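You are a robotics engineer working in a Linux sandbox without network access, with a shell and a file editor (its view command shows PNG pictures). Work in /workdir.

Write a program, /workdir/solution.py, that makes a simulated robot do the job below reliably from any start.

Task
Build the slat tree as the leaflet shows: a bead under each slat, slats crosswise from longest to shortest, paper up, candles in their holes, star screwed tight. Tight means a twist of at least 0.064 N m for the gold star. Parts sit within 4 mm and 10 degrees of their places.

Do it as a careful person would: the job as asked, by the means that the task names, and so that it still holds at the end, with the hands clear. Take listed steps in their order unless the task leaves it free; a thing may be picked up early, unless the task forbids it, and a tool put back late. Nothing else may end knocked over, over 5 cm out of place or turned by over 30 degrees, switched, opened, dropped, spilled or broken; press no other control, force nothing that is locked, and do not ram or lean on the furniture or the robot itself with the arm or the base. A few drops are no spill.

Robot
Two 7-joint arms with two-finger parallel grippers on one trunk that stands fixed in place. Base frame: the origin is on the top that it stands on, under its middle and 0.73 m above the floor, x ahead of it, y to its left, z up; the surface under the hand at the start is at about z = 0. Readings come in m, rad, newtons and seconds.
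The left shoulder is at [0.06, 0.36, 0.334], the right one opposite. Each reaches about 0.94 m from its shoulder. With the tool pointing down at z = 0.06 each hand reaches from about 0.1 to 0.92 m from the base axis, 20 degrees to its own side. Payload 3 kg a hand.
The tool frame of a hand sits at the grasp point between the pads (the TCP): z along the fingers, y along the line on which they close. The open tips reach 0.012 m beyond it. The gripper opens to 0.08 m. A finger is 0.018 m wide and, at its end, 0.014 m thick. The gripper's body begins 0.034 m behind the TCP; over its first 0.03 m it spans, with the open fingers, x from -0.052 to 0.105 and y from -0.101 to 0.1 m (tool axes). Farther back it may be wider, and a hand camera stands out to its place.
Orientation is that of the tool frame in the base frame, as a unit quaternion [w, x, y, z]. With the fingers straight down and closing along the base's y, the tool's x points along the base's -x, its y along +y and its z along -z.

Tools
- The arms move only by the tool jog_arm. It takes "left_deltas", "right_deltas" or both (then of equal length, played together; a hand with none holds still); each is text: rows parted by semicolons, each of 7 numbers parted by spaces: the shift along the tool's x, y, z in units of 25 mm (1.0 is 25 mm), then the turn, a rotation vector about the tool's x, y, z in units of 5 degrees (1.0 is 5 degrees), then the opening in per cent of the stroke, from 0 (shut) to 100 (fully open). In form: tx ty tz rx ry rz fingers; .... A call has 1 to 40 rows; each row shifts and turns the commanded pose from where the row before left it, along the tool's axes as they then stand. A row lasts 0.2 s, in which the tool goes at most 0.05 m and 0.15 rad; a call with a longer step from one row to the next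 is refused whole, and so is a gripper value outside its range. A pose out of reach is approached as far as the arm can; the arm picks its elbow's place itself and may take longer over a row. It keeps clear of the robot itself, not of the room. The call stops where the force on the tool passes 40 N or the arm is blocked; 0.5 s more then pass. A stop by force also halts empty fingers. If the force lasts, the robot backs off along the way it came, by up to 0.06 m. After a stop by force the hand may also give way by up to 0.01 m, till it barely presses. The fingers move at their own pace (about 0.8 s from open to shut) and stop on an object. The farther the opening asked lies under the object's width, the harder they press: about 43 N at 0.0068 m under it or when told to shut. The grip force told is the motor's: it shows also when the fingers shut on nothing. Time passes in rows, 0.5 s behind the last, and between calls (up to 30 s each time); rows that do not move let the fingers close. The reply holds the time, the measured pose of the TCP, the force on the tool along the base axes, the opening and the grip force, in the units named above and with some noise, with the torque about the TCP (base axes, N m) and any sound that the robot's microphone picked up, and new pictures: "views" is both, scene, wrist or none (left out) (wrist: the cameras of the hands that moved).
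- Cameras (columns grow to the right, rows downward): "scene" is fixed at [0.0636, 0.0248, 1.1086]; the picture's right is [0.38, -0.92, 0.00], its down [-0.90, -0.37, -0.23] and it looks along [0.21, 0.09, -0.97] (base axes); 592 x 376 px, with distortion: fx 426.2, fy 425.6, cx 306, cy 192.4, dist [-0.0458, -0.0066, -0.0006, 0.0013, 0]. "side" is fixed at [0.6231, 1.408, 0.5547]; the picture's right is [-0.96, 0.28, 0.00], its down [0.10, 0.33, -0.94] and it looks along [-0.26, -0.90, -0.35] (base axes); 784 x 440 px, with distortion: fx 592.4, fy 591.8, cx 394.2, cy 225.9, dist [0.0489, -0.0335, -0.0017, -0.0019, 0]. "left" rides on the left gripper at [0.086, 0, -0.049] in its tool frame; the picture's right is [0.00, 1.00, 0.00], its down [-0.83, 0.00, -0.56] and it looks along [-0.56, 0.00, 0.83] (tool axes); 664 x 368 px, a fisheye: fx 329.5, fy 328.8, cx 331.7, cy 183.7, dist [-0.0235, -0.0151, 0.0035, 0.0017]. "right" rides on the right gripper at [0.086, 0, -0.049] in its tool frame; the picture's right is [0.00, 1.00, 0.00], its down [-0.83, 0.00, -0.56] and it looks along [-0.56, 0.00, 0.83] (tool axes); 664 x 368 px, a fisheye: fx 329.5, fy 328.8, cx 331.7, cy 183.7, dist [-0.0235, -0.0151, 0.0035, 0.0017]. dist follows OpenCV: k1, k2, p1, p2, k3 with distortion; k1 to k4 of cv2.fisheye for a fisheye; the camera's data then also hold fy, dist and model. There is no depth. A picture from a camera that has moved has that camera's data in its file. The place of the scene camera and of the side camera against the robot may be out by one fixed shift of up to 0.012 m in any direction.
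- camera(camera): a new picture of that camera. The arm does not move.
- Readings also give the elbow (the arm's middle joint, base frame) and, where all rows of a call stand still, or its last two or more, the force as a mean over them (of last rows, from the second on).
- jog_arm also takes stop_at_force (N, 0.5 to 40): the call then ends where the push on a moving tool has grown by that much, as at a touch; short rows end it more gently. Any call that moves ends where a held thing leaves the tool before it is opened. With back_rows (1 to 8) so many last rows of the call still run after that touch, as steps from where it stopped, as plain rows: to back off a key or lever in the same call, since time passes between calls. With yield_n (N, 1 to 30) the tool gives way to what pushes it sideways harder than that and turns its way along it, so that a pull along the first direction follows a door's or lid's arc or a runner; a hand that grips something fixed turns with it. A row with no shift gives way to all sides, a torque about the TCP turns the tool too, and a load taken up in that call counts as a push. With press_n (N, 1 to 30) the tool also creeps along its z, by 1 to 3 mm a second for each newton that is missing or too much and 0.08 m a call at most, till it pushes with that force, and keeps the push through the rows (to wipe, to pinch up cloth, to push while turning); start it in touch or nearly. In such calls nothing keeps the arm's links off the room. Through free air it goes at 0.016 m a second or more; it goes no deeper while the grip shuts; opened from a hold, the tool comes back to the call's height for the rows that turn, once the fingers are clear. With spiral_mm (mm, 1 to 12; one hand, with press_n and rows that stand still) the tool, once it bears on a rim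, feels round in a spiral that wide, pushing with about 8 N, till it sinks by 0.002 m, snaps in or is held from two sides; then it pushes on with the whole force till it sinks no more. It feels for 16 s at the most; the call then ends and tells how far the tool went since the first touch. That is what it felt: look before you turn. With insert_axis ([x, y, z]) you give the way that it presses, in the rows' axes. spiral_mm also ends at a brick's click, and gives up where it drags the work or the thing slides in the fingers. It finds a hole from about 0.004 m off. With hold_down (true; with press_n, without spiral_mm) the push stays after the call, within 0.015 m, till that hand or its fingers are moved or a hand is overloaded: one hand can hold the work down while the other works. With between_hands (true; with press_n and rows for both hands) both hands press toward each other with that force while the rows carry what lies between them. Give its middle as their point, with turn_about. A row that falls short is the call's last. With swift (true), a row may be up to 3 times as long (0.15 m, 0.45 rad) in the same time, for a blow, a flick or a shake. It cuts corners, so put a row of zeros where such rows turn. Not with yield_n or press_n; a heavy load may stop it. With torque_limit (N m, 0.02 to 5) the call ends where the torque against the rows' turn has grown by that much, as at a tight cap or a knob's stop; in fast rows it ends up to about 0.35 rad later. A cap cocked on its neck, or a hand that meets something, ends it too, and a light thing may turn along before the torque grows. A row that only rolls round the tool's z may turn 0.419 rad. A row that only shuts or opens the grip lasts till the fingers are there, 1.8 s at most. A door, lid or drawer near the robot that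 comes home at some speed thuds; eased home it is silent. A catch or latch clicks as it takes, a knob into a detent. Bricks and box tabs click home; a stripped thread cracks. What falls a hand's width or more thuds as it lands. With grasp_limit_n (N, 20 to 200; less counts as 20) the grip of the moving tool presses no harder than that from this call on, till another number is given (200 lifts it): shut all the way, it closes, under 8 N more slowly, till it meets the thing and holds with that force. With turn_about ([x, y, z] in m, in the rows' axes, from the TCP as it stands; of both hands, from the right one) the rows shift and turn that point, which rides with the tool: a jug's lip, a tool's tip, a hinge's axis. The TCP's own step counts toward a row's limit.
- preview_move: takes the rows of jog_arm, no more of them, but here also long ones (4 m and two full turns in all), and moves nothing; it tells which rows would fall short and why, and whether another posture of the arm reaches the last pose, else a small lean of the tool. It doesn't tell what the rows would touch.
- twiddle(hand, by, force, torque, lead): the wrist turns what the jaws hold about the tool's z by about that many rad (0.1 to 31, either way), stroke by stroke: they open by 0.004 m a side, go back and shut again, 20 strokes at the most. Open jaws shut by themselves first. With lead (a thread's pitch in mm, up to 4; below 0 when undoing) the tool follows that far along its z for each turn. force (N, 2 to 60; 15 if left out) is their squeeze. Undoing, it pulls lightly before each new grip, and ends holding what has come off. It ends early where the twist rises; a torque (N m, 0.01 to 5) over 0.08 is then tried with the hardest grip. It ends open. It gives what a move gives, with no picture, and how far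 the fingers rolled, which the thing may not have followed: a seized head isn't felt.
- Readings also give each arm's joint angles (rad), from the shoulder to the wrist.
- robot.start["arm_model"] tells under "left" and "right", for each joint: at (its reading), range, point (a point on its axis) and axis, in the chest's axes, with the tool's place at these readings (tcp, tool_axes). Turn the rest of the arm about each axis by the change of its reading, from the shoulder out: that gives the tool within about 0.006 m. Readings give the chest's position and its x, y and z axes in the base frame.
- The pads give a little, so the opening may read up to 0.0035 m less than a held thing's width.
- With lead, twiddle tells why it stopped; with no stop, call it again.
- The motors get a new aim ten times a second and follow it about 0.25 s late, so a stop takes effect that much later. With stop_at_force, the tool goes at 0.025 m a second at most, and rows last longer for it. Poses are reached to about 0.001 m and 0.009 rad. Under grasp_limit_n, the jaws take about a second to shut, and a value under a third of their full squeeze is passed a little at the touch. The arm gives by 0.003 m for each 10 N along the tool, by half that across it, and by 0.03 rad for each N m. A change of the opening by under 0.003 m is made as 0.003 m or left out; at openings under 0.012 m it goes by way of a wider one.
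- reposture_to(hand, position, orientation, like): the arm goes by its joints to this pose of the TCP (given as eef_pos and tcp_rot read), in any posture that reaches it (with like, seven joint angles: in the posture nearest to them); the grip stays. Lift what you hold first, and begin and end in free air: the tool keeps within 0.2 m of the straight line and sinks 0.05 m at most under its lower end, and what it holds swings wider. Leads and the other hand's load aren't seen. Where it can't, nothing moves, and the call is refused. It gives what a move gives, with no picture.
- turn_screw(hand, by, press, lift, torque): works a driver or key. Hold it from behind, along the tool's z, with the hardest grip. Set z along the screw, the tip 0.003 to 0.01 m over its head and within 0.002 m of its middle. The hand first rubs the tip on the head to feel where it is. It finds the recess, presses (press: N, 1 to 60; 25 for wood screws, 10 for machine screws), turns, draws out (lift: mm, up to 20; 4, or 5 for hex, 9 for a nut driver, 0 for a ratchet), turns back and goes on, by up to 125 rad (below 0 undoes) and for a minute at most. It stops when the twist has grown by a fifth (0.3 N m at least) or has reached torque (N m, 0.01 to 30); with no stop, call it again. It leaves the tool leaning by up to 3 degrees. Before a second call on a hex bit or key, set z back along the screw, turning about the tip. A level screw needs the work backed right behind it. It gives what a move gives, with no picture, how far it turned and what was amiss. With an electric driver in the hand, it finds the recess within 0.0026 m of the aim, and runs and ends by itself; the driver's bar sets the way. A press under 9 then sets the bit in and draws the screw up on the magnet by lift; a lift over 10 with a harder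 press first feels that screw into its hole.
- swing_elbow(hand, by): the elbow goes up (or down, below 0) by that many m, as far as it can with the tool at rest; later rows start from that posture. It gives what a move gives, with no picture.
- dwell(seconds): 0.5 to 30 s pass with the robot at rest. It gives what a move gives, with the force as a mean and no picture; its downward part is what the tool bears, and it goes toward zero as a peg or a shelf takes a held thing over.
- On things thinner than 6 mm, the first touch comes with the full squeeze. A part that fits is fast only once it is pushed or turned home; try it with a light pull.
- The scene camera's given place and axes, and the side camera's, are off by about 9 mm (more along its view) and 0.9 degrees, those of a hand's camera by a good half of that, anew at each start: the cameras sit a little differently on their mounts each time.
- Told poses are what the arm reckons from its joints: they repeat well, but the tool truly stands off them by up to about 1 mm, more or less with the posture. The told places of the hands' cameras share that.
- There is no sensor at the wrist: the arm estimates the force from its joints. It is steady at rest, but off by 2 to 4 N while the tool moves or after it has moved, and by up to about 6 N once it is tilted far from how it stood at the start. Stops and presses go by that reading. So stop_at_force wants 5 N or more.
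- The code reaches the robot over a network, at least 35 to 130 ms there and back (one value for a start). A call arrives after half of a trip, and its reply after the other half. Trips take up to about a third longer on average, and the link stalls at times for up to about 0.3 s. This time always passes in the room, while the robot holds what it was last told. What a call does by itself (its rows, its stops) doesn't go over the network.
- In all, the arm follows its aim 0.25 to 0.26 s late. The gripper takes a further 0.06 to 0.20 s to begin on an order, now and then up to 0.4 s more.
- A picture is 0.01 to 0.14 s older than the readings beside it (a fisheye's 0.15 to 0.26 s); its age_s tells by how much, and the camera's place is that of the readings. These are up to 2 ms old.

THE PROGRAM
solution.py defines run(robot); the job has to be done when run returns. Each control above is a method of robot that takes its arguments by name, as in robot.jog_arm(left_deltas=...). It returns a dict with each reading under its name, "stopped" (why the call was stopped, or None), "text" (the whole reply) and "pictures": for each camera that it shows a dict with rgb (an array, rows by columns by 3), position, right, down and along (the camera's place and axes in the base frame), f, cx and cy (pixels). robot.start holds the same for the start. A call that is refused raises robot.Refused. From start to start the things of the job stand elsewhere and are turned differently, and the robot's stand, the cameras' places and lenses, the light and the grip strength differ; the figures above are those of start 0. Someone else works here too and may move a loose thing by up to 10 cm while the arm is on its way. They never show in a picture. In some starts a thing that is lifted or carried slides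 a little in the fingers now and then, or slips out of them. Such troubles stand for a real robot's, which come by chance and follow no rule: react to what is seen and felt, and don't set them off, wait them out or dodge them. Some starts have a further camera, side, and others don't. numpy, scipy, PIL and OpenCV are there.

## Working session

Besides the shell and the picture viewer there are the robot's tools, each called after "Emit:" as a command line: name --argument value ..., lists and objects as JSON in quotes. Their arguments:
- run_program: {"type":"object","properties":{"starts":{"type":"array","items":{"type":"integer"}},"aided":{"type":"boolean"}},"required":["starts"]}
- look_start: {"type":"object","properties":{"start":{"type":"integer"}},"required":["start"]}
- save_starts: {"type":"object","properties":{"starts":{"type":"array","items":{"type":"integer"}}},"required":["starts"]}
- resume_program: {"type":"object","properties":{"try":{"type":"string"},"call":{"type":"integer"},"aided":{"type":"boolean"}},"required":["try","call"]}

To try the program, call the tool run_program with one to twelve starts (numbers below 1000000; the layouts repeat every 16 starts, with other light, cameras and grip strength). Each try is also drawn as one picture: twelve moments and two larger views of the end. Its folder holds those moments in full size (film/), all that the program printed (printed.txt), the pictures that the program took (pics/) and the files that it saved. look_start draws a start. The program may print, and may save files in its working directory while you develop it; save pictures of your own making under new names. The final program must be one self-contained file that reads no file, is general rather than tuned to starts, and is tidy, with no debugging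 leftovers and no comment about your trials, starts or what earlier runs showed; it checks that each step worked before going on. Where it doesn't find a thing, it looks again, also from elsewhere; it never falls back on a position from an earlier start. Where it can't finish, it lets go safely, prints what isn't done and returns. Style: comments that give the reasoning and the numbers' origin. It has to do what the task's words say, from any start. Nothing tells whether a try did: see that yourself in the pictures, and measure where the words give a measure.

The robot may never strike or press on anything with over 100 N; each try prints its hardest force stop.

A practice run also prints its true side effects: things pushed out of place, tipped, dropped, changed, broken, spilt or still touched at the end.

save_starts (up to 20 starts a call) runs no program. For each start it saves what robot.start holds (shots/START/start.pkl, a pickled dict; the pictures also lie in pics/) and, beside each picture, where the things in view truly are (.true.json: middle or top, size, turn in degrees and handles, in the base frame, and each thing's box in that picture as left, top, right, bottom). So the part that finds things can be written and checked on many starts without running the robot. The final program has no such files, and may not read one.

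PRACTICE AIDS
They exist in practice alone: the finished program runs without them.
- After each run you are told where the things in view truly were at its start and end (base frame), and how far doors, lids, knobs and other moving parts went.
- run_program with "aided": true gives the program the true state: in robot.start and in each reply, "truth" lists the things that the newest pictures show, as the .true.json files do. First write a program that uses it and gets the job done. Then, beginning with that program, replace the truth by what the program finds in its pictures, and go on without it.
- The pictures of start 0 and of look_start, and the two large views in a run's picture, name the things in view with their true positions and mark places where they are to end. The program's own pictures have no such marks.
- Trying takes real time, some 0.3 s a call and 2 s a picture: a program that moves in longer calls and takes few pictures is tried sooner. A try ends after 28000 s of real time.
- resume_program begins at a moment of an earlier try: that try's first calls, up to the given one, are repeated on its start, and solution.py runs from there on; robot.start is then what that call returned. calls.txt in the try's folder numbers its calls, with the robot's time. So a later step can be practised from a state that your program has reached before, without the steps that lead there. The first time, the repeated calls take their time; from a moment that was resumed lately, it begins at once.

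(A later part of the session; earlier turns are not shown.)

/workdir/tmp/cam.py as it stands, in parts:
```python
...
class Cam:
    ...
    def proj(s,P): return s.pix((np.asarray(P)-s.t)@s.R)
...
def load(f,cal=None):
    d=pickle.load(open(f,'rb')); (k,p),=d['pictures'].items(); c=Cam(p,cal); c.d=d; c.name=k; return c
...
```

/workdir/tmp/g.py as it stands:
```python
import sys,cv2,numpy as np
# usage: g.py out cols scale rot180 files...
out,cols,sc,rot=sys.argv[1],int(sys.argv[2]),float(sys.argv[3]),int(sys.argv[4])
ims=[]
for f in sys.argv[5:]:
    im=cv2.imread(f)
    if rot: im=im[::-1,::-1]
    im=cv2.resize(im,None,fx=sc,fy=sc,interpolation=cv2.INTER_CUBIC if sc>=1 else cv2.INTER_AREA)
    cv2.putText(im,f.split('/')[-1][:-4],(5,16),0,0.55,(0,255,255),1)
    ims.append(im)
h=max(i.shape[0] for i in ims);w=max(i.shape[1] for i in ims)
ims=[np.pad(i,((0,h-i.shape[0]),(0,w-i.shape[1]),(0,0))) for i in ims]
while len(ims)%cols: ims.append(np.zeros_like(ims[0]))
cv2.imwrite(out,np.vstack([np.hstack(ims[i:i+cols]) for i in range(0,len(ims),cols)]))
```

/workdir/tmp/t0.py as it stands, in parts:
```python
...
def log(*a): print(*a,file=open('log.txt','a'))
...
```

Emit:
run_program --starts '[0,17,34,51,68,85,102,119]'

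```text
start 0: the program ran to its end; ended at 61 s after 36 calls; force stops 0; side effects: none; picture: runs/026_start0/film.png
truly, at the start (base frame, m): red spacer bead middle [0.317, 0.059, 0.017], turned -56.0 degrees; longest tree slat middle [0.374, 0.5, 0.015], turned -90.0 degrees; red spacer bead middle [0.173, 0.044, 0.012], turned 54.0 degrees; extra long tree slat middle [0.173, 0.491, 0.013], turned 82.0 degrees; red spacer bead middle [0.389, 0.136, 0.017], turned 84.0 degrees; long tree slat middle [0.439, 0.49, 0.015], turned -90.0 degrees; red spacer bead middle [0.175, 0.149, 0.013], turned -88.0 degrees; medium tree slat middle [0.322, 0.551, 0.015], turned -97.0 degrees; red spacer bead middle [0.25, -0.069, 0.017], turned -70.0 degrees; short tree slat middle [0.265, -0.199, 0.015], turned 127.0 degrees; red spacer bead middle [0.48, 0.111, 0.017], turned -25.0 degrees; shortest tree slat middle [0.53, 0.531, 0.015], turned 132.0 degrees; wooden peg candle middle [0.404, 0.07, 0.034], turned -90.0 degrees; wooden peg candle middle [0.404, 0.028, 0.034], turned -90.0 degrees; wooden peg candle middle [0.404, -0.014, 0.034], turned -90.0 degrees; wooden peg candle middle [0.404, -0.056, 0.034], turned -90.0 degrees
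truly, at the end (base frame, m): red spacer bead middle [0.317, 0.059, 0.017], turned -56.0 degrees; longest tree slat middle [0.374, 0.5, 0.015], turned -90.0 degrees; red spacer bead middle [0.173, 0.044, 0.012], turned 54.0 degrees; extra long tree slat middle [0.173, 0.491, 0.013], turned 82.0 degrees; red spacer bead middle [0.389, 0.136, 0.017], turned 84.0 degrees; long tree slat middle [0.439, 0.49, 0.015], turned -90.0 degrees; red spacer bead middle [0.175, 0.149, 0.013], turned -88.0 degrees; medium tree slat middle [0.322, 0.551, 0.015], turned -97.0 degrees; red spacer bead middle [0.25, -0.069, 0.017], turned -70.0 degrees; short tree slat middle [0.265, -0.199, 0.015], turned 127.0 degrees; red spacer bead middle [0.48, 0.111, 0.017], turned -25.0 degrees; shortest tree slat middle [0.53, 0.531, 0.015], turned 132.0 degrees; wooden peg candle middle [0.404, 0.07, 0.034], turned -90.0 degrees; wooden peg candle middle [0.404, 0.028, 0.034], turned -90.0 degrees; wooden peg candle middle [0.404, -0.014, 0.034], turned -90.0 degrees; wooden peg candle middle [0.404, -0.056, 0.034], turned -90.0 degrees

start 17: the program ran to its end; ended at 56 s after 36 calls; force stops 0; side effects: none; picture: runs/026_start17/film.png
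truly, at the start (base frame, m): red spacer bead middle [0.339, -0.104, 0.017], turned -111.0 degrees; longest tree slat middle [0.374, 0.55, 0.015], turned -90.0 degrees; red spacer bead middle [0.446, -0.081, 0.017], turned 14.0 degrees; extra long tree slat middle [0.23, 0.497, 0.015], turned -85.0 degrees; red spacer bead middle [0.258, -0.166, 0.014], turned -37.0 degrees; long tree slat middle [0.439, 0.54, 0.015], turned -90.0 degrees; red spacer bead middle [0.209, -0.006, 0.017], turned -136.0 degrees; medium tree slat middle [0.309, 0.52, 0.015], turned -90.0 degrees; red spacer bead middle [0.206, 0.085, 0.017], turned 97.0 degrees; short tree slat middle [0.478, 0.159, 0.015], turned 64.0 degrees; red spacer bead middle [0.284, 0.086, 0.017], turned -31.0 degrees; shortest tree slat middle [0.572, 0.535, 0.015], turned -158.0 degrees; wooden peg candle middle [0.404, 0.12, 0.034], turned -90.0 degrees; wooden peg candle middle [0.404, 0.078, 0.034], turned -90.0 degrees; wooden peg candle middle [0.404, 0.036, 0.034], turned -90.0 degrees; wooden peg candle middle [0.404, -0.006, 0.034], turned -90.0 degrees
truly, at the end (base frame, m): red spacer bead middle [0.339, -0.104, 0.017], turned -111.0 degrees; longest tree slat middle [0.374, 0.55, 0.015], turned -90.0 degrees; red spacer bead middle [0.446, -0.081, 0.017], turned 14.0 degrees; extra long tree slat middle [0.23, 0.497, 0.015], turned -85.0 degrees; red spacer bead middle [0.258, -0.166, 0.014], turned -37.0 degrees; long tree slat middle [0.439, 0.54, 0.015], turned -90.0 degrees; red spacer bead middle [0.209, -0.006, 0.017], turned -136.0 degrees; medium tree slat middle [0.309, 0.52, 0.015], turned -90.0 degrees; red spacer bead middle [0.206, 0.085, 0.017], turned 97.0 degrees; short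 tree slat middle [0.478, 0.159, 0.015], turned 64.0 degrees; red spacer bead middle [0.284, 0.086, 0.017], turned -31.0 degrees; shortest tree slat middle [0.572, 0.535, 0.015], turned -158.0 degrees; wooden peg candle middle [0.404, 0.12, 0.034], turned -90.0 degrees; wooden peg candle middle [0.404, 0.078, 0.034], turned -90.0 degrees; wooden peg candle middle [0.404, 0.036, 0.034], turned -90.0 degrees; wooden peg candle middle [0.404, -0.006, 0.034], turned -90.0 degrees

start 34: the program ran to its end; ended at 58 s after 36 calls; force stops 0; side effects: none; picture: runs/026_start34/film.png
truly, at the start (base frame, m): red spacer bead middle [0.276, -0.146, 0.017], turned 31.0 degrees; longest tree slat middle [0.374, 0.45, 0.015], turned -90.0 degrees; red spacer bead middle [0.479, 0.049, 0.017], turned 68.0 degrees; extra long tree slat middle [0.207, 0.51, 0.015], turned 68.0 degrees; red spacer bead middle [0.451, -0.175, 0.017], turned -57.0 degrees; long tree slat middle [0.439, 0.44, 0.015], turned -90.0 degrees; red spacer bead middle [0.195, -0.041, 0.017], turned -51.0 degrees; medium tree slat middle [0.309, 0.42, 0.015], turned -90.0 degrees; red spacer bead middle [0.498, 0.156, 0.017], turned 2.0 degrees; short tree slat middle [0.484, -0.06, 0.015], turned -90.0 degrees; red spacer bead middle [0.175, 0.052, 0.013], turned -109.0 degrees; shortest tree slat middle [0.528, 0.427, 0.015], turned -169.0 degrees; wooden peg candle middle [0.404, 0.02, 0.034], turned -90.0 degrees; wooden peg candle middle [0.404, -0.022, 0.034], turned -90.0 degrees; wooden peg candle middle [0.404, -0.064, 0.034], turned -90.0 degrees; wooden peg candle middle [0.404, -0.106, 0.034], turned -90.0 degrees
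truly, at the end (base frame, m): red spacer bead middle [0.276, -0.146, 0.017], turned 31.0 degrees; longest tree slat middle [0.374, 0.45, 0.015], turned -90.0 degrees; red spacer bead middle [0.479, 0.049, 0.017], turned 68.0 degrees; extra long tree slat middle [0.207, 0.51, 0.015], turned 68.0 degrees; red spacer bead middle [0.451, -0.175, 0.017], turned -57.0 degrees; long tree slat middle [0.439, 0.44, 0.015], turned -90.0 degrees; red spacer bead middle [0.195, -0.041, 0.017], turned -51.0 degrees; medium tree slat middle [0.309, 0.42, 0.015], turned -90.0 degrees; red spacer bead middle [0.498, 0.156, 0.017], turned 2.0 degrees; short tree slat middle [0.484, -0.06, 0.015], turned -90.0 degrees; red spacer bead middle [0.175, 0.052, 0.013], turned -109.0 degrees; shortest tree slat middle [0.528, 0.427, 0.015], turned -169.0 degrees; wooden peg candle middle [0.404, 0.02, 0.034], turned -90.0 degrees; wooden peg candle middle [0.404, -0.022, 0.034], turned -90.0 degrees; wooden peg candle middle [0.404, -0.064, 0.034], turned -90.0 degrees; wooden peg candle middle [0.404, -0.106, 0.034], turned -90.0 degrees

start 51: the program ran to its end; ended at 60 s after 36 calls; force stops 0; side effects: none; picture: runs/026_start51/film.png
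truly, at the start (base frame, m): red spacer bead middle [0.194, -0.149, 0.017], turned 105.0 degrees; longest tree slat middle [0.374, 0.25, 0.015], turned -90.0 degrees; red spacer bead middle [0.203, -0.087, 0.017], turned -46.0 degrees; extra long tree slat middle [0.254, 0.196, 0.015], turned 93.0 degrees; red spacer bead middle [0.511, -0.409, 0.017], turned -21.0 degrees; long tree slat middle [0.439, 0.24, 0.015], turned -90.0 degrees; red spacer bead middle [0.424, -0.452, 0.017], turned 129.0 degrees; medium tree slat middle [0.133, 0.181, 0.006], turned 91.0 degrees; red spacer bead middle [0.543, -0.287, 0.017], turned 101.0 degrees; short tree slat middle [0.456, -0.186, 0.015], turned -88.0 degrees; red spacer bead middle [0.245, -0.414, 0.017], turned -178.0 degrees; shortest tree slat middle [0.513, 0.268, 0.015], turned 126.0 degrees; wooden peg candle middle [0.404, -0.18, 0.034], turned -90.0 degrees; wooden peg candle middle [0.404, -0.222, 0.034], turned -90.0 degrees; wooden peg candle middle [0.404, -0.264, 0.034], turned -90.0 degrees; wooden peg candle middle [0.404, -0.306, 0.034], turned -90.0 degrees
truly, at the end (base frame, m): red spacer bead middle [0.194, -0.149, 0.017], turned 105.0 degrees; longest tree slat middle [0.374, 0.25, 0.015], turned -90.0 degrees; red spacer bead middle [0.203, -0.087, 0.017], turned -46.0 degrees; extra long tree slat middle [0.254, 0.196, 0.015], turned 93.0 degrees; red spacer bead middle [0.511, -0.409, 0.017], turned -21.0 degrees; long tree slat middle [0.439, 0.24, 0.015], turned -90.0 degrees; red spacer bead middle [0.424, -0.452, 0.017], turned 129.0 degrees; medium tree slat middle [0.133, 0.181, 0.006], turned 91.0 degrees; red spacer bead middle [0.543, -0.287, 0.017], turned 101.0 degrees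; short tree slat middle [0.456, -0.186, 0.015], turned -88.0 degrees; red spacer bead middle [0.245, -0.414, 0.017], turned -178.0 degrees; shortest tree slat middle [0.513, 0.268, 0.015], turned 126.0 degrees; wooden peg candle middle [0.404, -0.18, 0.034], turned -90.0 degrees; wooden peg candle middle [0.404, -0.222, 0.034], turned -90.0 degrees; wooden peg candle middle [0.404, -0.264, 0.034], turned -90.0 degrees; wooden peg candle middle [0.404, -0.306, 0.034], turned -90.0 degrees

start 68: the program ran to its end; ended at 58 s after 36 calls; force stops 0; side effects: none; picture: runs/026_start68/film.png
truly, at the start (base frame, m): red spacer bead middle [0.19, 0.102, 0.017], turned -157.0 degrees; longest tree slat middle [0.315, 0.491, 0.015], turned -76.0 degrees; red spacer bead middle [0.484, 0.104, 0.017], turned -84.0 degrees; extra long tree slat middle [0.244, 0.495, 0.015], turned -90.0 degrees; red spacer bead middle [0.466, -0.137, 0.017], turned 57.0 degrees; long tree slat middle [0.45, 0.512, 0.015], turned -104.0 degrees; red spacer bead middle [0.204, -0.154, 0.017], turned 170.0 degrees; medium tree slat middle [0.172, 0.445, 0.012], turned 96.0 degrees; red spacer bead middle [0.178, -0.054, 0.014], turned 48.0 degrees; short tree slat middle [0.491, -0.036, 0.015], turned 81.0 degrees; red spacer bead middle [0.366, -0.171, 0.017], turned -70.0 degrees; shortest tree slat middle [0.546, 0.531, 0.015], turned -48.0 degrees; wooden peg candle middle [0.404, 0.07, 0.034], turned -90.0 degrees; wooden peg candle middle [0.404, 0.028, 0.034], turned -90.0 degrees; wooden peg candle middle [0.404, -0.014, 0.034], turned -90.0 degrees; wooden peg candle middle [0.404, -0.056, 0.034], turned -90.0 degrees
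truly, at the end (base frame, m): red spacer bead middle [0.19, 0.102, 0.017], turned -157.0 degrees; longest tree slat middle [0.315, 0.491, 0.015], turned -76.0 degrees; red spacer bead middle [0.484, 0.104, 0.017], turned -84.0 degrees; extra long tree slat middle [0.244, 0.495, 0.015], turned -90.0 degrees; red spacer bead middle [0.466, -0.137, 0.017], turned 57.0 degrees; long tree slat middle [0.45, 0.512, 0.015], turned -104.0 degrees; red spacer bead middle [0.204, -0.154, 0.017], turned 170.0 degrees; medium tree slat middle [0.172, 0.445, 0.012], turned 96.0 degrees; red spacer bead middle [0.178, -0.054, 0.014], turned 48.0 degrees; short tree slat middle [0.491, -0.036, 0.015], turned 81.0 degrees; red spacer bead middle [0.366, -0.171, 0.017], turned -70.0 degrees; shortest tree slat middle [0.546, 0.531, 0.015], turned -48.0 degrees; wooden peg candle middle [0.404, 0.07, 0.034], turned -90.0 degrees; wooden peg candle middle [0.404, 0.028, 0.034], turned -90.0 degrees; wooden peg candle middle [0.404, -0.014, 0.034], turned -90.0 degrees; wooden peg candle middle [0.404, -0.056, 0.034], turned -90.0 degrees

start 85: the program ran to its end; ended at 56 s after 36 calls; force stops 0; side effects: none; picture: runs/026_start85/film.png
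truly, at the start (base frame, m): red spacer bead middle [0.34, -0.118, 0.017], turned -75.0 degrees; longest tree slat middle [0.375, 0.479, 0.015], turned -96.0 degrees; red spacer bead middle [0.178, -0.047, 0.014], turned -160.0 degrees; extra long tree slat middle [0.23, 0.408, 0.015], turned -105.0 degrees; red spacer bead middle [0.177, 0.035, 0.013], turned -59.0 degrees; long tree slat middle [0.439, 0.44, 0.015], turned -90.0 degrees; red spacer bead middle [0.311, 0.089, 0.017], turned -100.0 degrees; medium tree slat middle [0.309, 0.42, 0.015], turned -90.0 degrees; red spacer bead middle [0.57, -0.09, 0.017], turned -26.0 degrees; short tree slat middle [0.482, -0.11, 0.015], turned -138.0 degrees; red spacer bead middle [0.32, -0.267, 0.013], turned 17.0 degrees; shortest tree slat middle [0.553, 0.423, 0.015], turned -173.0 degrees; wooden peg candle middle [0.404, 0.02, 0.034], turned -90.0 degrees; wooden peg candle middle [0.404, -0.022, 0.034], turned -90.0 degrees; wooden peg candle middle [0.404, -0.064, 0.034], turned -90.0 degrees; wooden peg candle middle [0.404, -0.106, 0.034], turned -90.0 degrees
truly, at the end (base frame, m): red spacer bead middle [0.34, -0.118, 0.017], turned -75.0 degrees; longest tree slat middle [0.375, 0.479, 0.015], turned -96.0 degrees; red spacer bead middle [0.178, -0.047, 0.014], turned -160.0 degrees; extra long tree slat middle [0.23, 0.408, 0.015], turned -105.0 degrees; red spacer bead middle [0.177, 0.035, 0.013], turned -59.0 degrees; long tree slat middle [0.439, 0.44, 0.015], turned -90.0 degrees; red spacer bead middle [0.311, 0.089, 0.017], turned -100.0 degrees; medium tree slat middle [0.309, 0.42, 0.015], turned -90.0 degrees; red spacer bead middle [0.57, -0.09, 0.017], turned -26.0 degrees; short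 tree slat middle [0.482, -0.11, 0.015], turned -138.0 degrees; red spacer bead middle [0.32, -0.267, 0.013], turned 17.0 degrees; shortest tree slat middle [0.553, 0.423, 0.015], turned -173.0 degrees; wooden peg candle middle [0.404, 0.02, 0.034], turned -90.0 degrees; wooden peg candle middle [0.404, -0.022, 0.034], turned -90.0 degrees; wooden peg candle middle [0.404, -0.064, 0.034], turned -90.0 degrees; wooden peg candle middle [0.404, -0.106, 0.034], turned -90.0 degrees

start 102: the program ran to its end; ended at 59 s after 36 calls; force stops 0; side effects: none; picture: runs/026_start102/film.png
truly, at the start (base frame, m): red spacer bead middle [0.168, 0.086, 0.017], turned -70.0 degrees; longest tree slat middle [0.324, 0.5, 0.015], turned -90.0 degrees; red spacer bead middle [0.234, -0.219, 0.012], turned 169.0 degrees; extra long tree slat middle [0.105, 0.481, 0.013], turned -12.0 degrees; red spacer bead middle [0.305, 0.085, 0.017], turned -146.0 degrees; long tree slat middle [0.389, 0.49, 0.015], turned -90.0 degrees; red spacer bead middle [0.447, -0.166, 0.017], turned 67.0 degrees; medium tree slat middle [0.251, 0.439, 0.015], turned 85.0 degrees; red spacer bead middle [0.214, 0.2, 0.017], turned -15.0 degrees; short tree slat middle [0.326, -0.221, 0.013], turned 139.0 degrees; red spacer bead middle [0.139, -0.069, 0.017], turned -162.0 degrees; shortest tree slat middle [0.49, 0.512, 0.015], turned -82.0 degrees; wooden peg candle middle [0.354, 0.07, 0.034], turned -90.0 degrees; wooden peg candle middle [0.354, 0.028, 0.034], turned -90.0 degrees; wooden peg candle middle [0.354, -0.014, 0.034], turned -90.0 degrees; wooden peg candle middle [0.354, -0.056, 0.034], turned -90.0 degrees
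truly, at the end (base frame, m): red spacer bead middle [0.168, 0.086, 0.017], turned -70.0 degrees; longest tree slat middle [0.324, 0.5, 0.015], turned -90.0 degrees; red spacer bead middle [0.234, -0.219, 0.012], turned 169.0 degrees; extra long tree slat middle [0.105, 0.481, 0.013], turned -12.0 degrees; red spacer bead middle [0.305, 0.085, 0.017], turned -146.0 degrees; long tree slat middle [0.389, 0.49, 0.015], turned -90.0 degrees; red spacer bead middle [0.447, -0.166, 0.017], turned 67.0 degrees; medium tree slat middle [0.251, 0.439, 0.015], turned 85.0 degrees; red spacer bead middle [0.214, 0.2, 0.017], turned -15.0 degrees; short tree slat middle [0.326, -0.221, 0.013], turned 139.0 degrees; red spacer bead middle [0.139, -0.069, 0.017], turned -162.0 degrees; shortest tree slat middle [0.49, 0.512, 0.015], turned -82.0 degrees; wooden peg candle middle [0.354, 0.07, 0.034], turned -90.0 degrees; wooden peg candle middle [0.354, 0.028, 0.034], turned -90.0 degrees; wooden peg candle middle [0.354, -0.014, 0.034], turned -90.0 degrees; wooden peg candle middle [0.354, -0.056, 0.034], turned -90.0 degrees

start 119: the program ran to its end; ended at 57 s after 36 calls; force stops 0; side effects: none; picture: runs/026_start119/film.png
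truly, at the start (base frame, m): red spacer bead middle [0.243, 0.241, 0.017], turned 141.0 degrees; longest tree slat middle [0.374, 0.55, 0.015], turned -90.0 degrees; red spacer bead middle [0.234, 0.11, 0.017], turned -85.0 degrees; extra long tree slat middle [0.176, 0.543, 0.014], turned 39.0 degrees; red spacer bead middle [0.52, -0.068, 0.017], turned 161.0 degrees; long tree slat middle [0.439, 0.54, 0.015], turned -90.0 degrees; red spacer bead middle [0.491, 0.374, 0.017], turned -33.0 degrees; medium tree slat middle [0.309, 0.52, 0.015], turned -90.0 degrees; red spacer bead middle [0.242, 0.06, 0.017], turned -117.0 degrees; short tree slat middle [0.285, -0.087, 0.015], turned 145.0 degrees; red spacer bead middle [0.177, 0.089, 0.013], turned -157.0 degrees; shortest tree slat middle [0.564, 0.576, 0.015], turned -25.0 degrees; wooden peg candle middle [0.404, 0.12, 0.034], turned -90.0 degrees; wooden peg candle middle [0.404, 0.078, 0.034], turned -90.0 degrees; wooden peg candle middle [0.404, 0.036, 0.034], turned -90.0 degrees; wooden peg candle middle [0.404, -0.006, 0.034], turned -90.0 degrees
truly, at the end (base frame, m): red spacer bead middle [0.243, 0.241, 0.017], turned 141.0 degrees; longest tree slat middle [0.374, 0.55, 0.015], turned -90.0 degrees; red spacer bead middle [0.234, 0.11, 0.017], turned -85.0 degrees; extra long tree slat middle [0.176, 0.543, 0.014], turned 39.0 degrees; red spacer bead middle [0.52, -0.068, 0.017], turned 161.0 degrees; long tree slat middle [0.439, 0.54, 0.015], turned -90.0 degrees; red spacer bead middle [0.491, 0.374, 0.017], turned -33.0 degrees; medium tree slat middle [0.309, 0.52, 0.015], turned -90.0 degrees; red spacer bead middle [0.242, 0.06, 0.017], turned -117.0 degrees; short tree slat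 middle [0.285, -0.087, 0.015], turned 145.0 degrees; red spacer bead middle [0.177, 0.089, 0.013], turned -157.0 degrees; shortest tree slat middle [0.564, 0.576, 0.015], turned -25.0 degrees; wooden peg candle middle [0.404, 0.12, 0.034], turned -90.0 degrees; wooden peg candle middle [0.404, 0.078, 0.034], turned -90.0 degrees; wooden peg candle middle [0.404, 0.036, 0.034], turned -90.0 degrees; wooden peg candle middle [0.404, -0.006, 0.034], turned -90.0 degrees
```

```bash
cd /workdir
cat runs/026_start*/log.txt | grep -c no; python tmp/g.py tmp/a.png 4 0.75 0 runs/026_start17/{L0,L1,R1,R2}.png runs/026_start51/{L0,L1,R1,R3}.png runs/026_start68/{L0,L2,R1,R4}.png runs/026_start102/{L0,L3,R1,R2}.png runs/026_start119/{L0,L4,R1,R0}.png
```

```text
0
```

View /workdir/tmp/a.png

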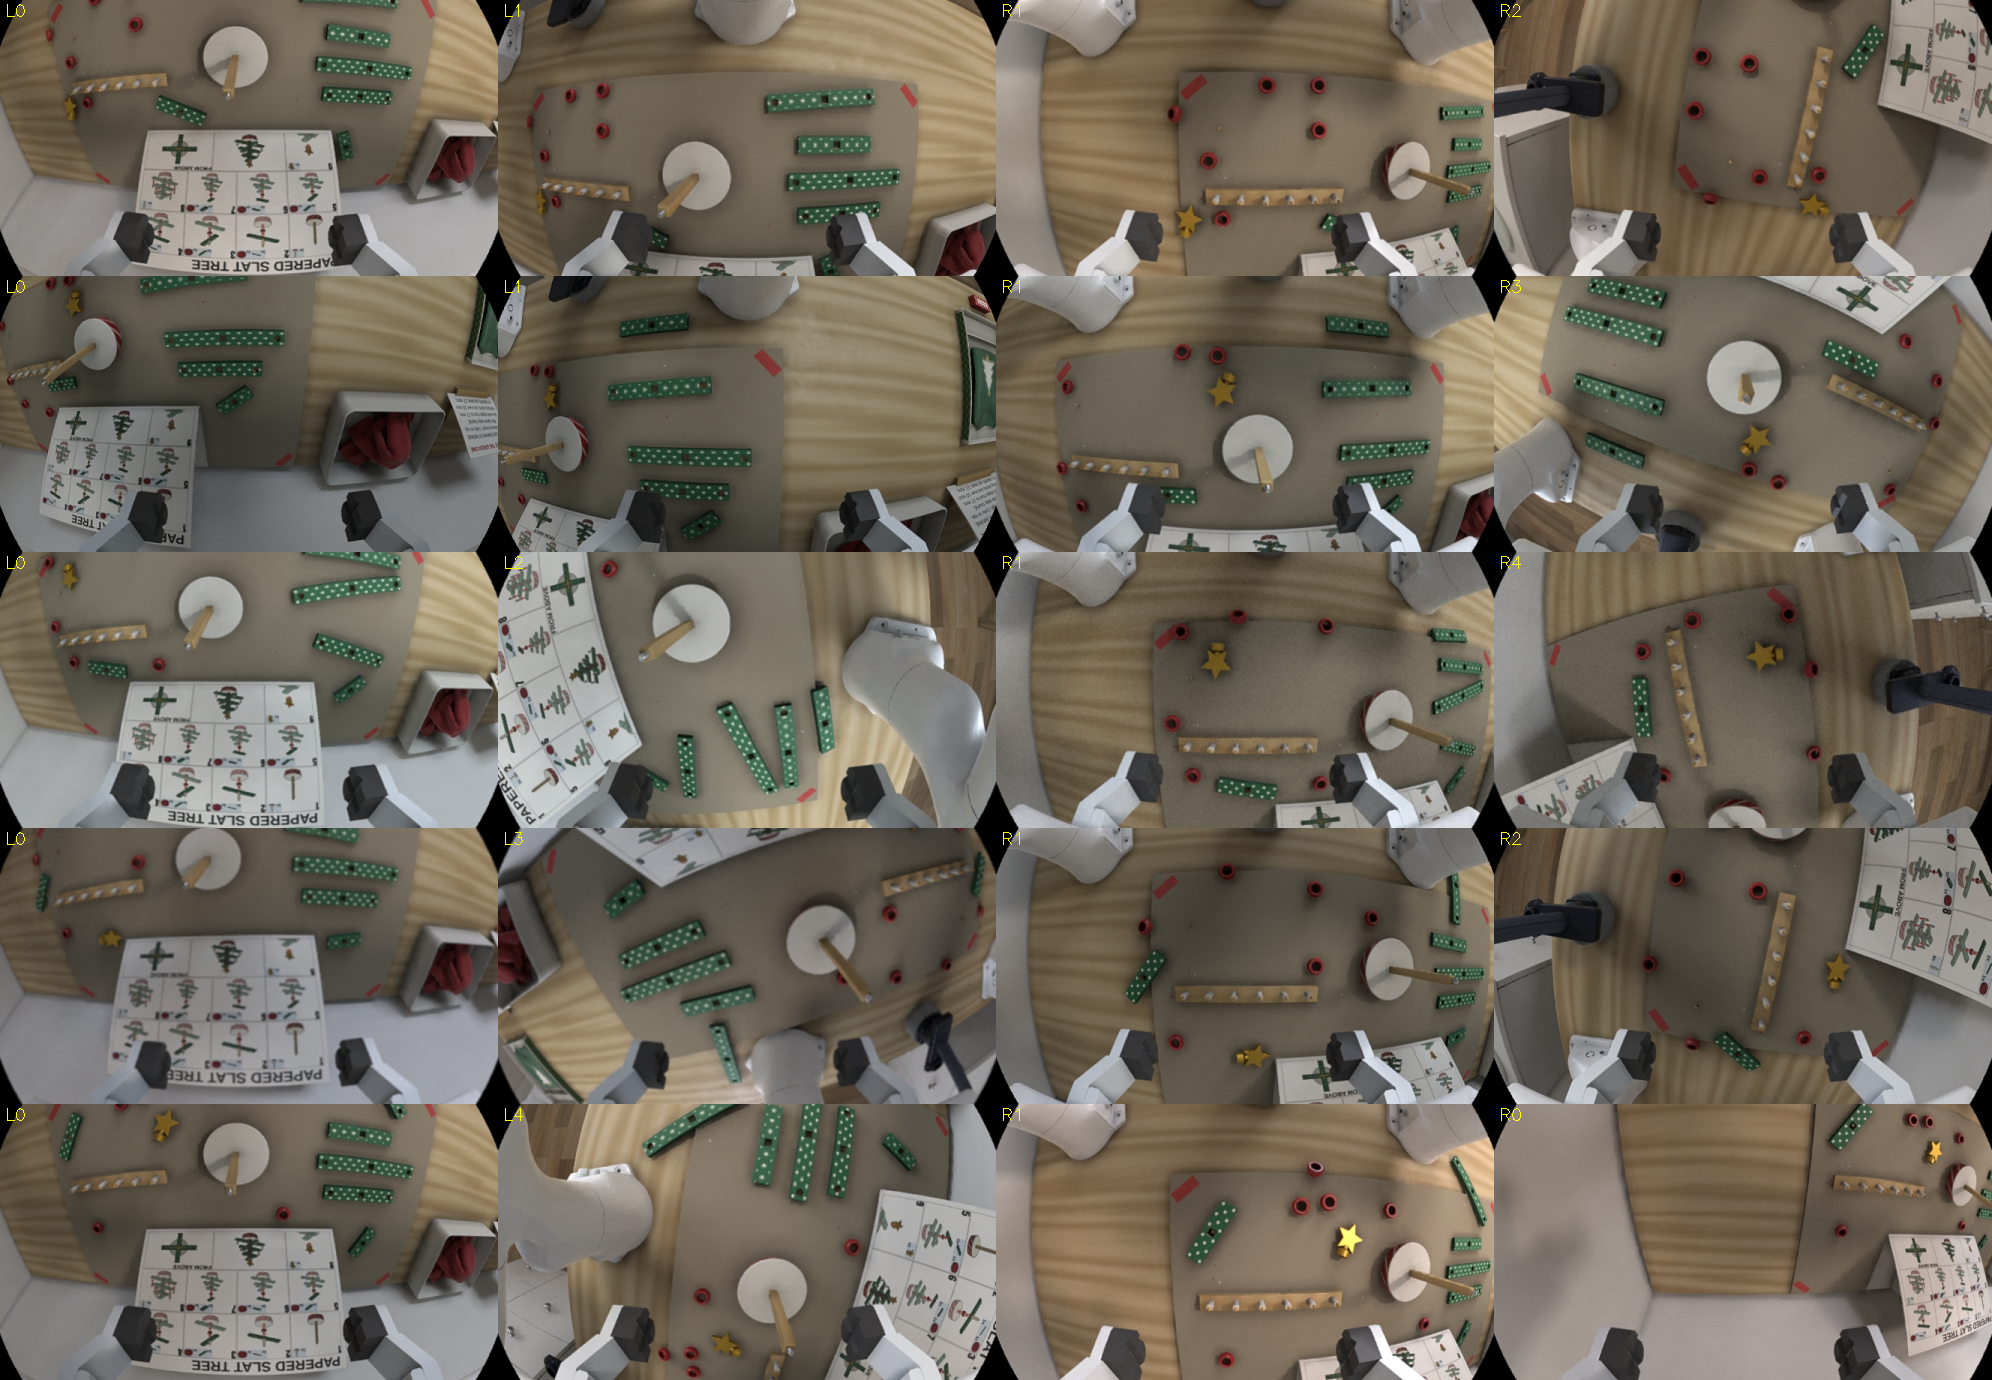

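```bash
cd /workdir; cat > tmp/col.py <<'E'
import sys; sys.path.insert(0,'tmp')
from cam import *
import glob
np.set_printoptions(precision=2,suppress=True,linewidth=200)
rows=[];S=(0,17,34,51,68,85,102,119)
import colorsys
H=[]
for s in S:
  for h in 'LR':
    o=[]
    for k in range(1,5):
        c=load(f'runs/026_start{s}/{h}{k}.pkl')
        X,Y=np.meshgrid(np.arange(.2,.45,.01),np.arange(-.15,.35,.01)); uv=c.proj(np.stack([X,Y,0*X+.009],-1)).reshape(-1,2).round().astype(int)
        uv=uv[(uv[:,0]>60)&(uv[:,0]<600)&(uv[:,1]>0)&(uv[:,1]<280)]
        m=np.median(c.rgb[uv[:,1],uv[:,0]],0); o.append('%3d %.2f %.2f'%(m[1],np.log(m[0]/m[1]),np.log(m[2]/m[1])))
        if k==1:
            im=cv2.GaussianBlur(c.rgb.astype(np.float32),(0,0),1)+4
            l=np.log(im/m)[:280,60:600]; H.append(np.c_[(l[...,0]-l[...,1]).ravel(),(l[...,2]-l[...,1]).ravel(),(c.rgb[:280,60:600]/m*120).reshape(-1,3)])
            hp=c.rgb[...,1].astype(np.float32); hp=hp-cv2.GaussianBlur(hp,(0,0),2); nz=1.48*np.median(abs(hp[50:250,100:550]))
    print(s,h,' | '.join(o),'noise %.1f'%nz)
H=np.vstack(H); img=np.zeros((600,700,3)); n=np.zeros((600,700))
u=np.clip((H[:,0]*300+280).astype(int),0,699); v=np.clip((150-H[:,1]*300).astype(int),0,599)
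np.add.at(img,(v,u),H[:,2:]); np.add.at(n,(v,u),1)
img=np.where(n[...,None]>0,img/np.maximum(n,1)[...,None]*1.3,255); a=np.clip(np.log(n+1)/3,0,1)[...,None]; img=img*a+255*(1-a)
for t in np.arange(-1.5,1.5,.25):
    cv2.line(img,(int(280+t*300),0),(int(280+t*300),599),(200,200,200)); cv2.line(img,(0,int(150-t*300)),(699,int(150-t*300)),(200,200,200))
    cv2.putText(img,'%.2f'%t,(int(280+t*300),595),0,.4,(0,0,0)); cv2.putText(img,'%.2f'%t,(0,int(150-t*300)),0,.4,(0,0,0))
cv2.imwrite('tmp/a.png',np.clip(img,0,255)[...,::-1])
E
python tmp/col.py
```

```text
0 L 103 0.14 -0.20 | 103 0.15 -0.20 |  96 0.15 -0.21 |  96 0.15 -0.21 noise 2.4
0 R  97 0.06 -0.15 |  95 0.06 -0.16 | 108 0.06 -0.15 | 102 0.06 -0.15 noise 1.5
17 L  95 0.11 -0.18 |  96 0.10 -0.18 |  89 0.11 -0.18 |  93 0.11 -0.19 noise 1.5
17 R 102 0.13 -0.21 |  91 0.13 -0.22 |  96 0.13 -0.21 |  88 0.14 -0.21 noise 1.4
34 L 103 0.11 -0.22 | 110 0.11 -0.21 |  98 0.11 -0.20 |  99 0.11 -0.21 noise 2.3
34 R 102 0.12 -0.16 | 109 0.11 -0.16 | 102 0.10 -0.17 |  92 0.11 -0.18 noise 1.2
51 L  76 0.05 -0.16 |  74 -0.01 -0.21 |  70 0.03 -0.17 |  83 0.04 -0.17 noise 1.3
51 R  89 0.04 -0.16 |  95 0.06 -0.15 |  98 0.05 -0.15 |  87 0.08 -0.15 noise 1.8
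68 L 110 0.05 -0.14 | 118 0.05 -0.14 |  94 0.04 -0.14 | 112 0.05 -0.13 noise 1.4
68 R  96 0.09 -0.16 |  99 0.08 -0.18 | 100 0.09 -0.15 |  89 0.11 -0.17 noise 2.6
85 L  93 0.07 -0.16 |  98 0.06 -0.15 |  92 0.06 -0.15 | 101 0.06 -0.15 noise 1.7
85 R  90 0.07 -0.14 |  84 0.08 -0.15 |  80 0.07 -0.16 |  80 0.07 -0.16 noise 2.1
102 L  80 0.08 -0.15 |  76 0.09 -0.14 |  81 0.08 -0.13 |  80 0.08 -0.13 noise 1.6
102 R  84 0.09 -0.17 |  79 0.09 -0.16 |  83 0.09 -0.16 |  78 0.09 -0.17 noise 1.4
119 L  89 0.11 -0.18 |  98 0.11 -0.18 |  89 0.11 -0.16 | 100 0.11 -0.16 noise 1.2
119 R 111 0.14 -0.19 | 111 0.14 -0.20 | 102 0.15 -0.18 |  94 0.15 -0.19 noise 1.6[ WARN:0@1.063] global loadsave.cpp:1063 imwrite_ Unsupported depth image for selected encoder is fallbacked to CV_8U.
```

View /workdir/tmp/a.png

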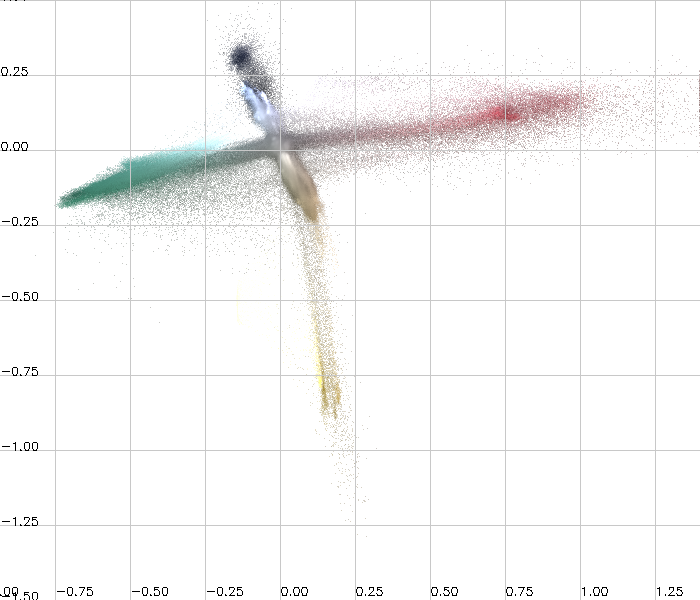

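```bash
cd /workdir
ls runs/008_start0/*.png runs/009_start0/*.png runs/012_start0/*.png runs/013_start0/*.png runs/014_start0/*.png | sed 's/runs.//; s/_start0//; s/.png//' | tr '\n' ' '; python - <<'E'
import cv2,numpy as np,glob
def crop(f,x0,y0): 
    im=cv2.imread(f)[y0:y0+184,x0:x0+220]; im=cv2.resize(im,None,fx=2,fy=2,interpolation=cv2.INTER_CUBIC); cv2.putText(im,f[5:8]+f[-9:-4],(5,15),0,.5,(0,255,255)); return im
A=[('runs/008_start0/b0_a.png',222,92),('runs/008_start0/b0_b.png',222,184),('runs/008_start0/s0_b.png',222,184),('runs/013_start0/s5_b.png',222,184),
('runs/013_start0/c0_a.png',222,130),('runs/013_start0/c0_c.png',222,184),('runs/015_start0/st_a.png',222,130),('runs/016_start0/s0.png',222,92)]
ims=[crop(*a) for a in A]
cv2.imwrite('tmp/a.png',np.vstack([np.hstack(ims[:4]),np.hstack(ims[4:])]))
E
```

```text
008/b0_a 008/b0_b 008/b0_c 008/b0_d 008/b1_a 008/b1_b 008/b1_c 008/b1_d 008/film 008/r0 008/r1 008/r2 008/r3 008/r4 008/r5 008/r6 008/s0_a 008/s0_b 008/s0_c 008/s0_d 008/s1_a 009/film 009/p0 009/p1 009/p2 009/p3 009/p4 009/q0 009/q4 012/b2_a 012/b2_b 012/b2_c 012/b2_d 012/b3_a 012/b3_b 012/b3_c 012/b3_d 012/b4_a 012/b4_b 012/b4_c 012/b4_d 012/film 012/s1_a 012/s1_b 012/s1_c 012/s1_d 012/s2_a 012/s2_b 012/s2_c 012/s2_d 012/s3_a 012/s3_b 012/s3_c 012/s3_d 013/b5_a 013/b5_b 013/b5_c 013/b5_d 013/c0_a 013/c0_b 013/c0_c 013/c0_e0 013/c0_e1 013/c0_e2 013/film 013/s4_a 013/s4_b 013/s4_c 013/s4_d 013/s5_a 013/s5_b 013/s5_c 013/s5_d 014/film 014/i0 014/i1 014/i2 014/i3 014/i4 014/i5 014/j0a 014/j0b 014/j1a 014/j1b 014/j2a 014/j2b 014/j3a 014/j3b 014/j4a 014/j4b 014/j5a 014/j5b 014/j6a 014/j6b 014/j7a 014/j7b 
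```

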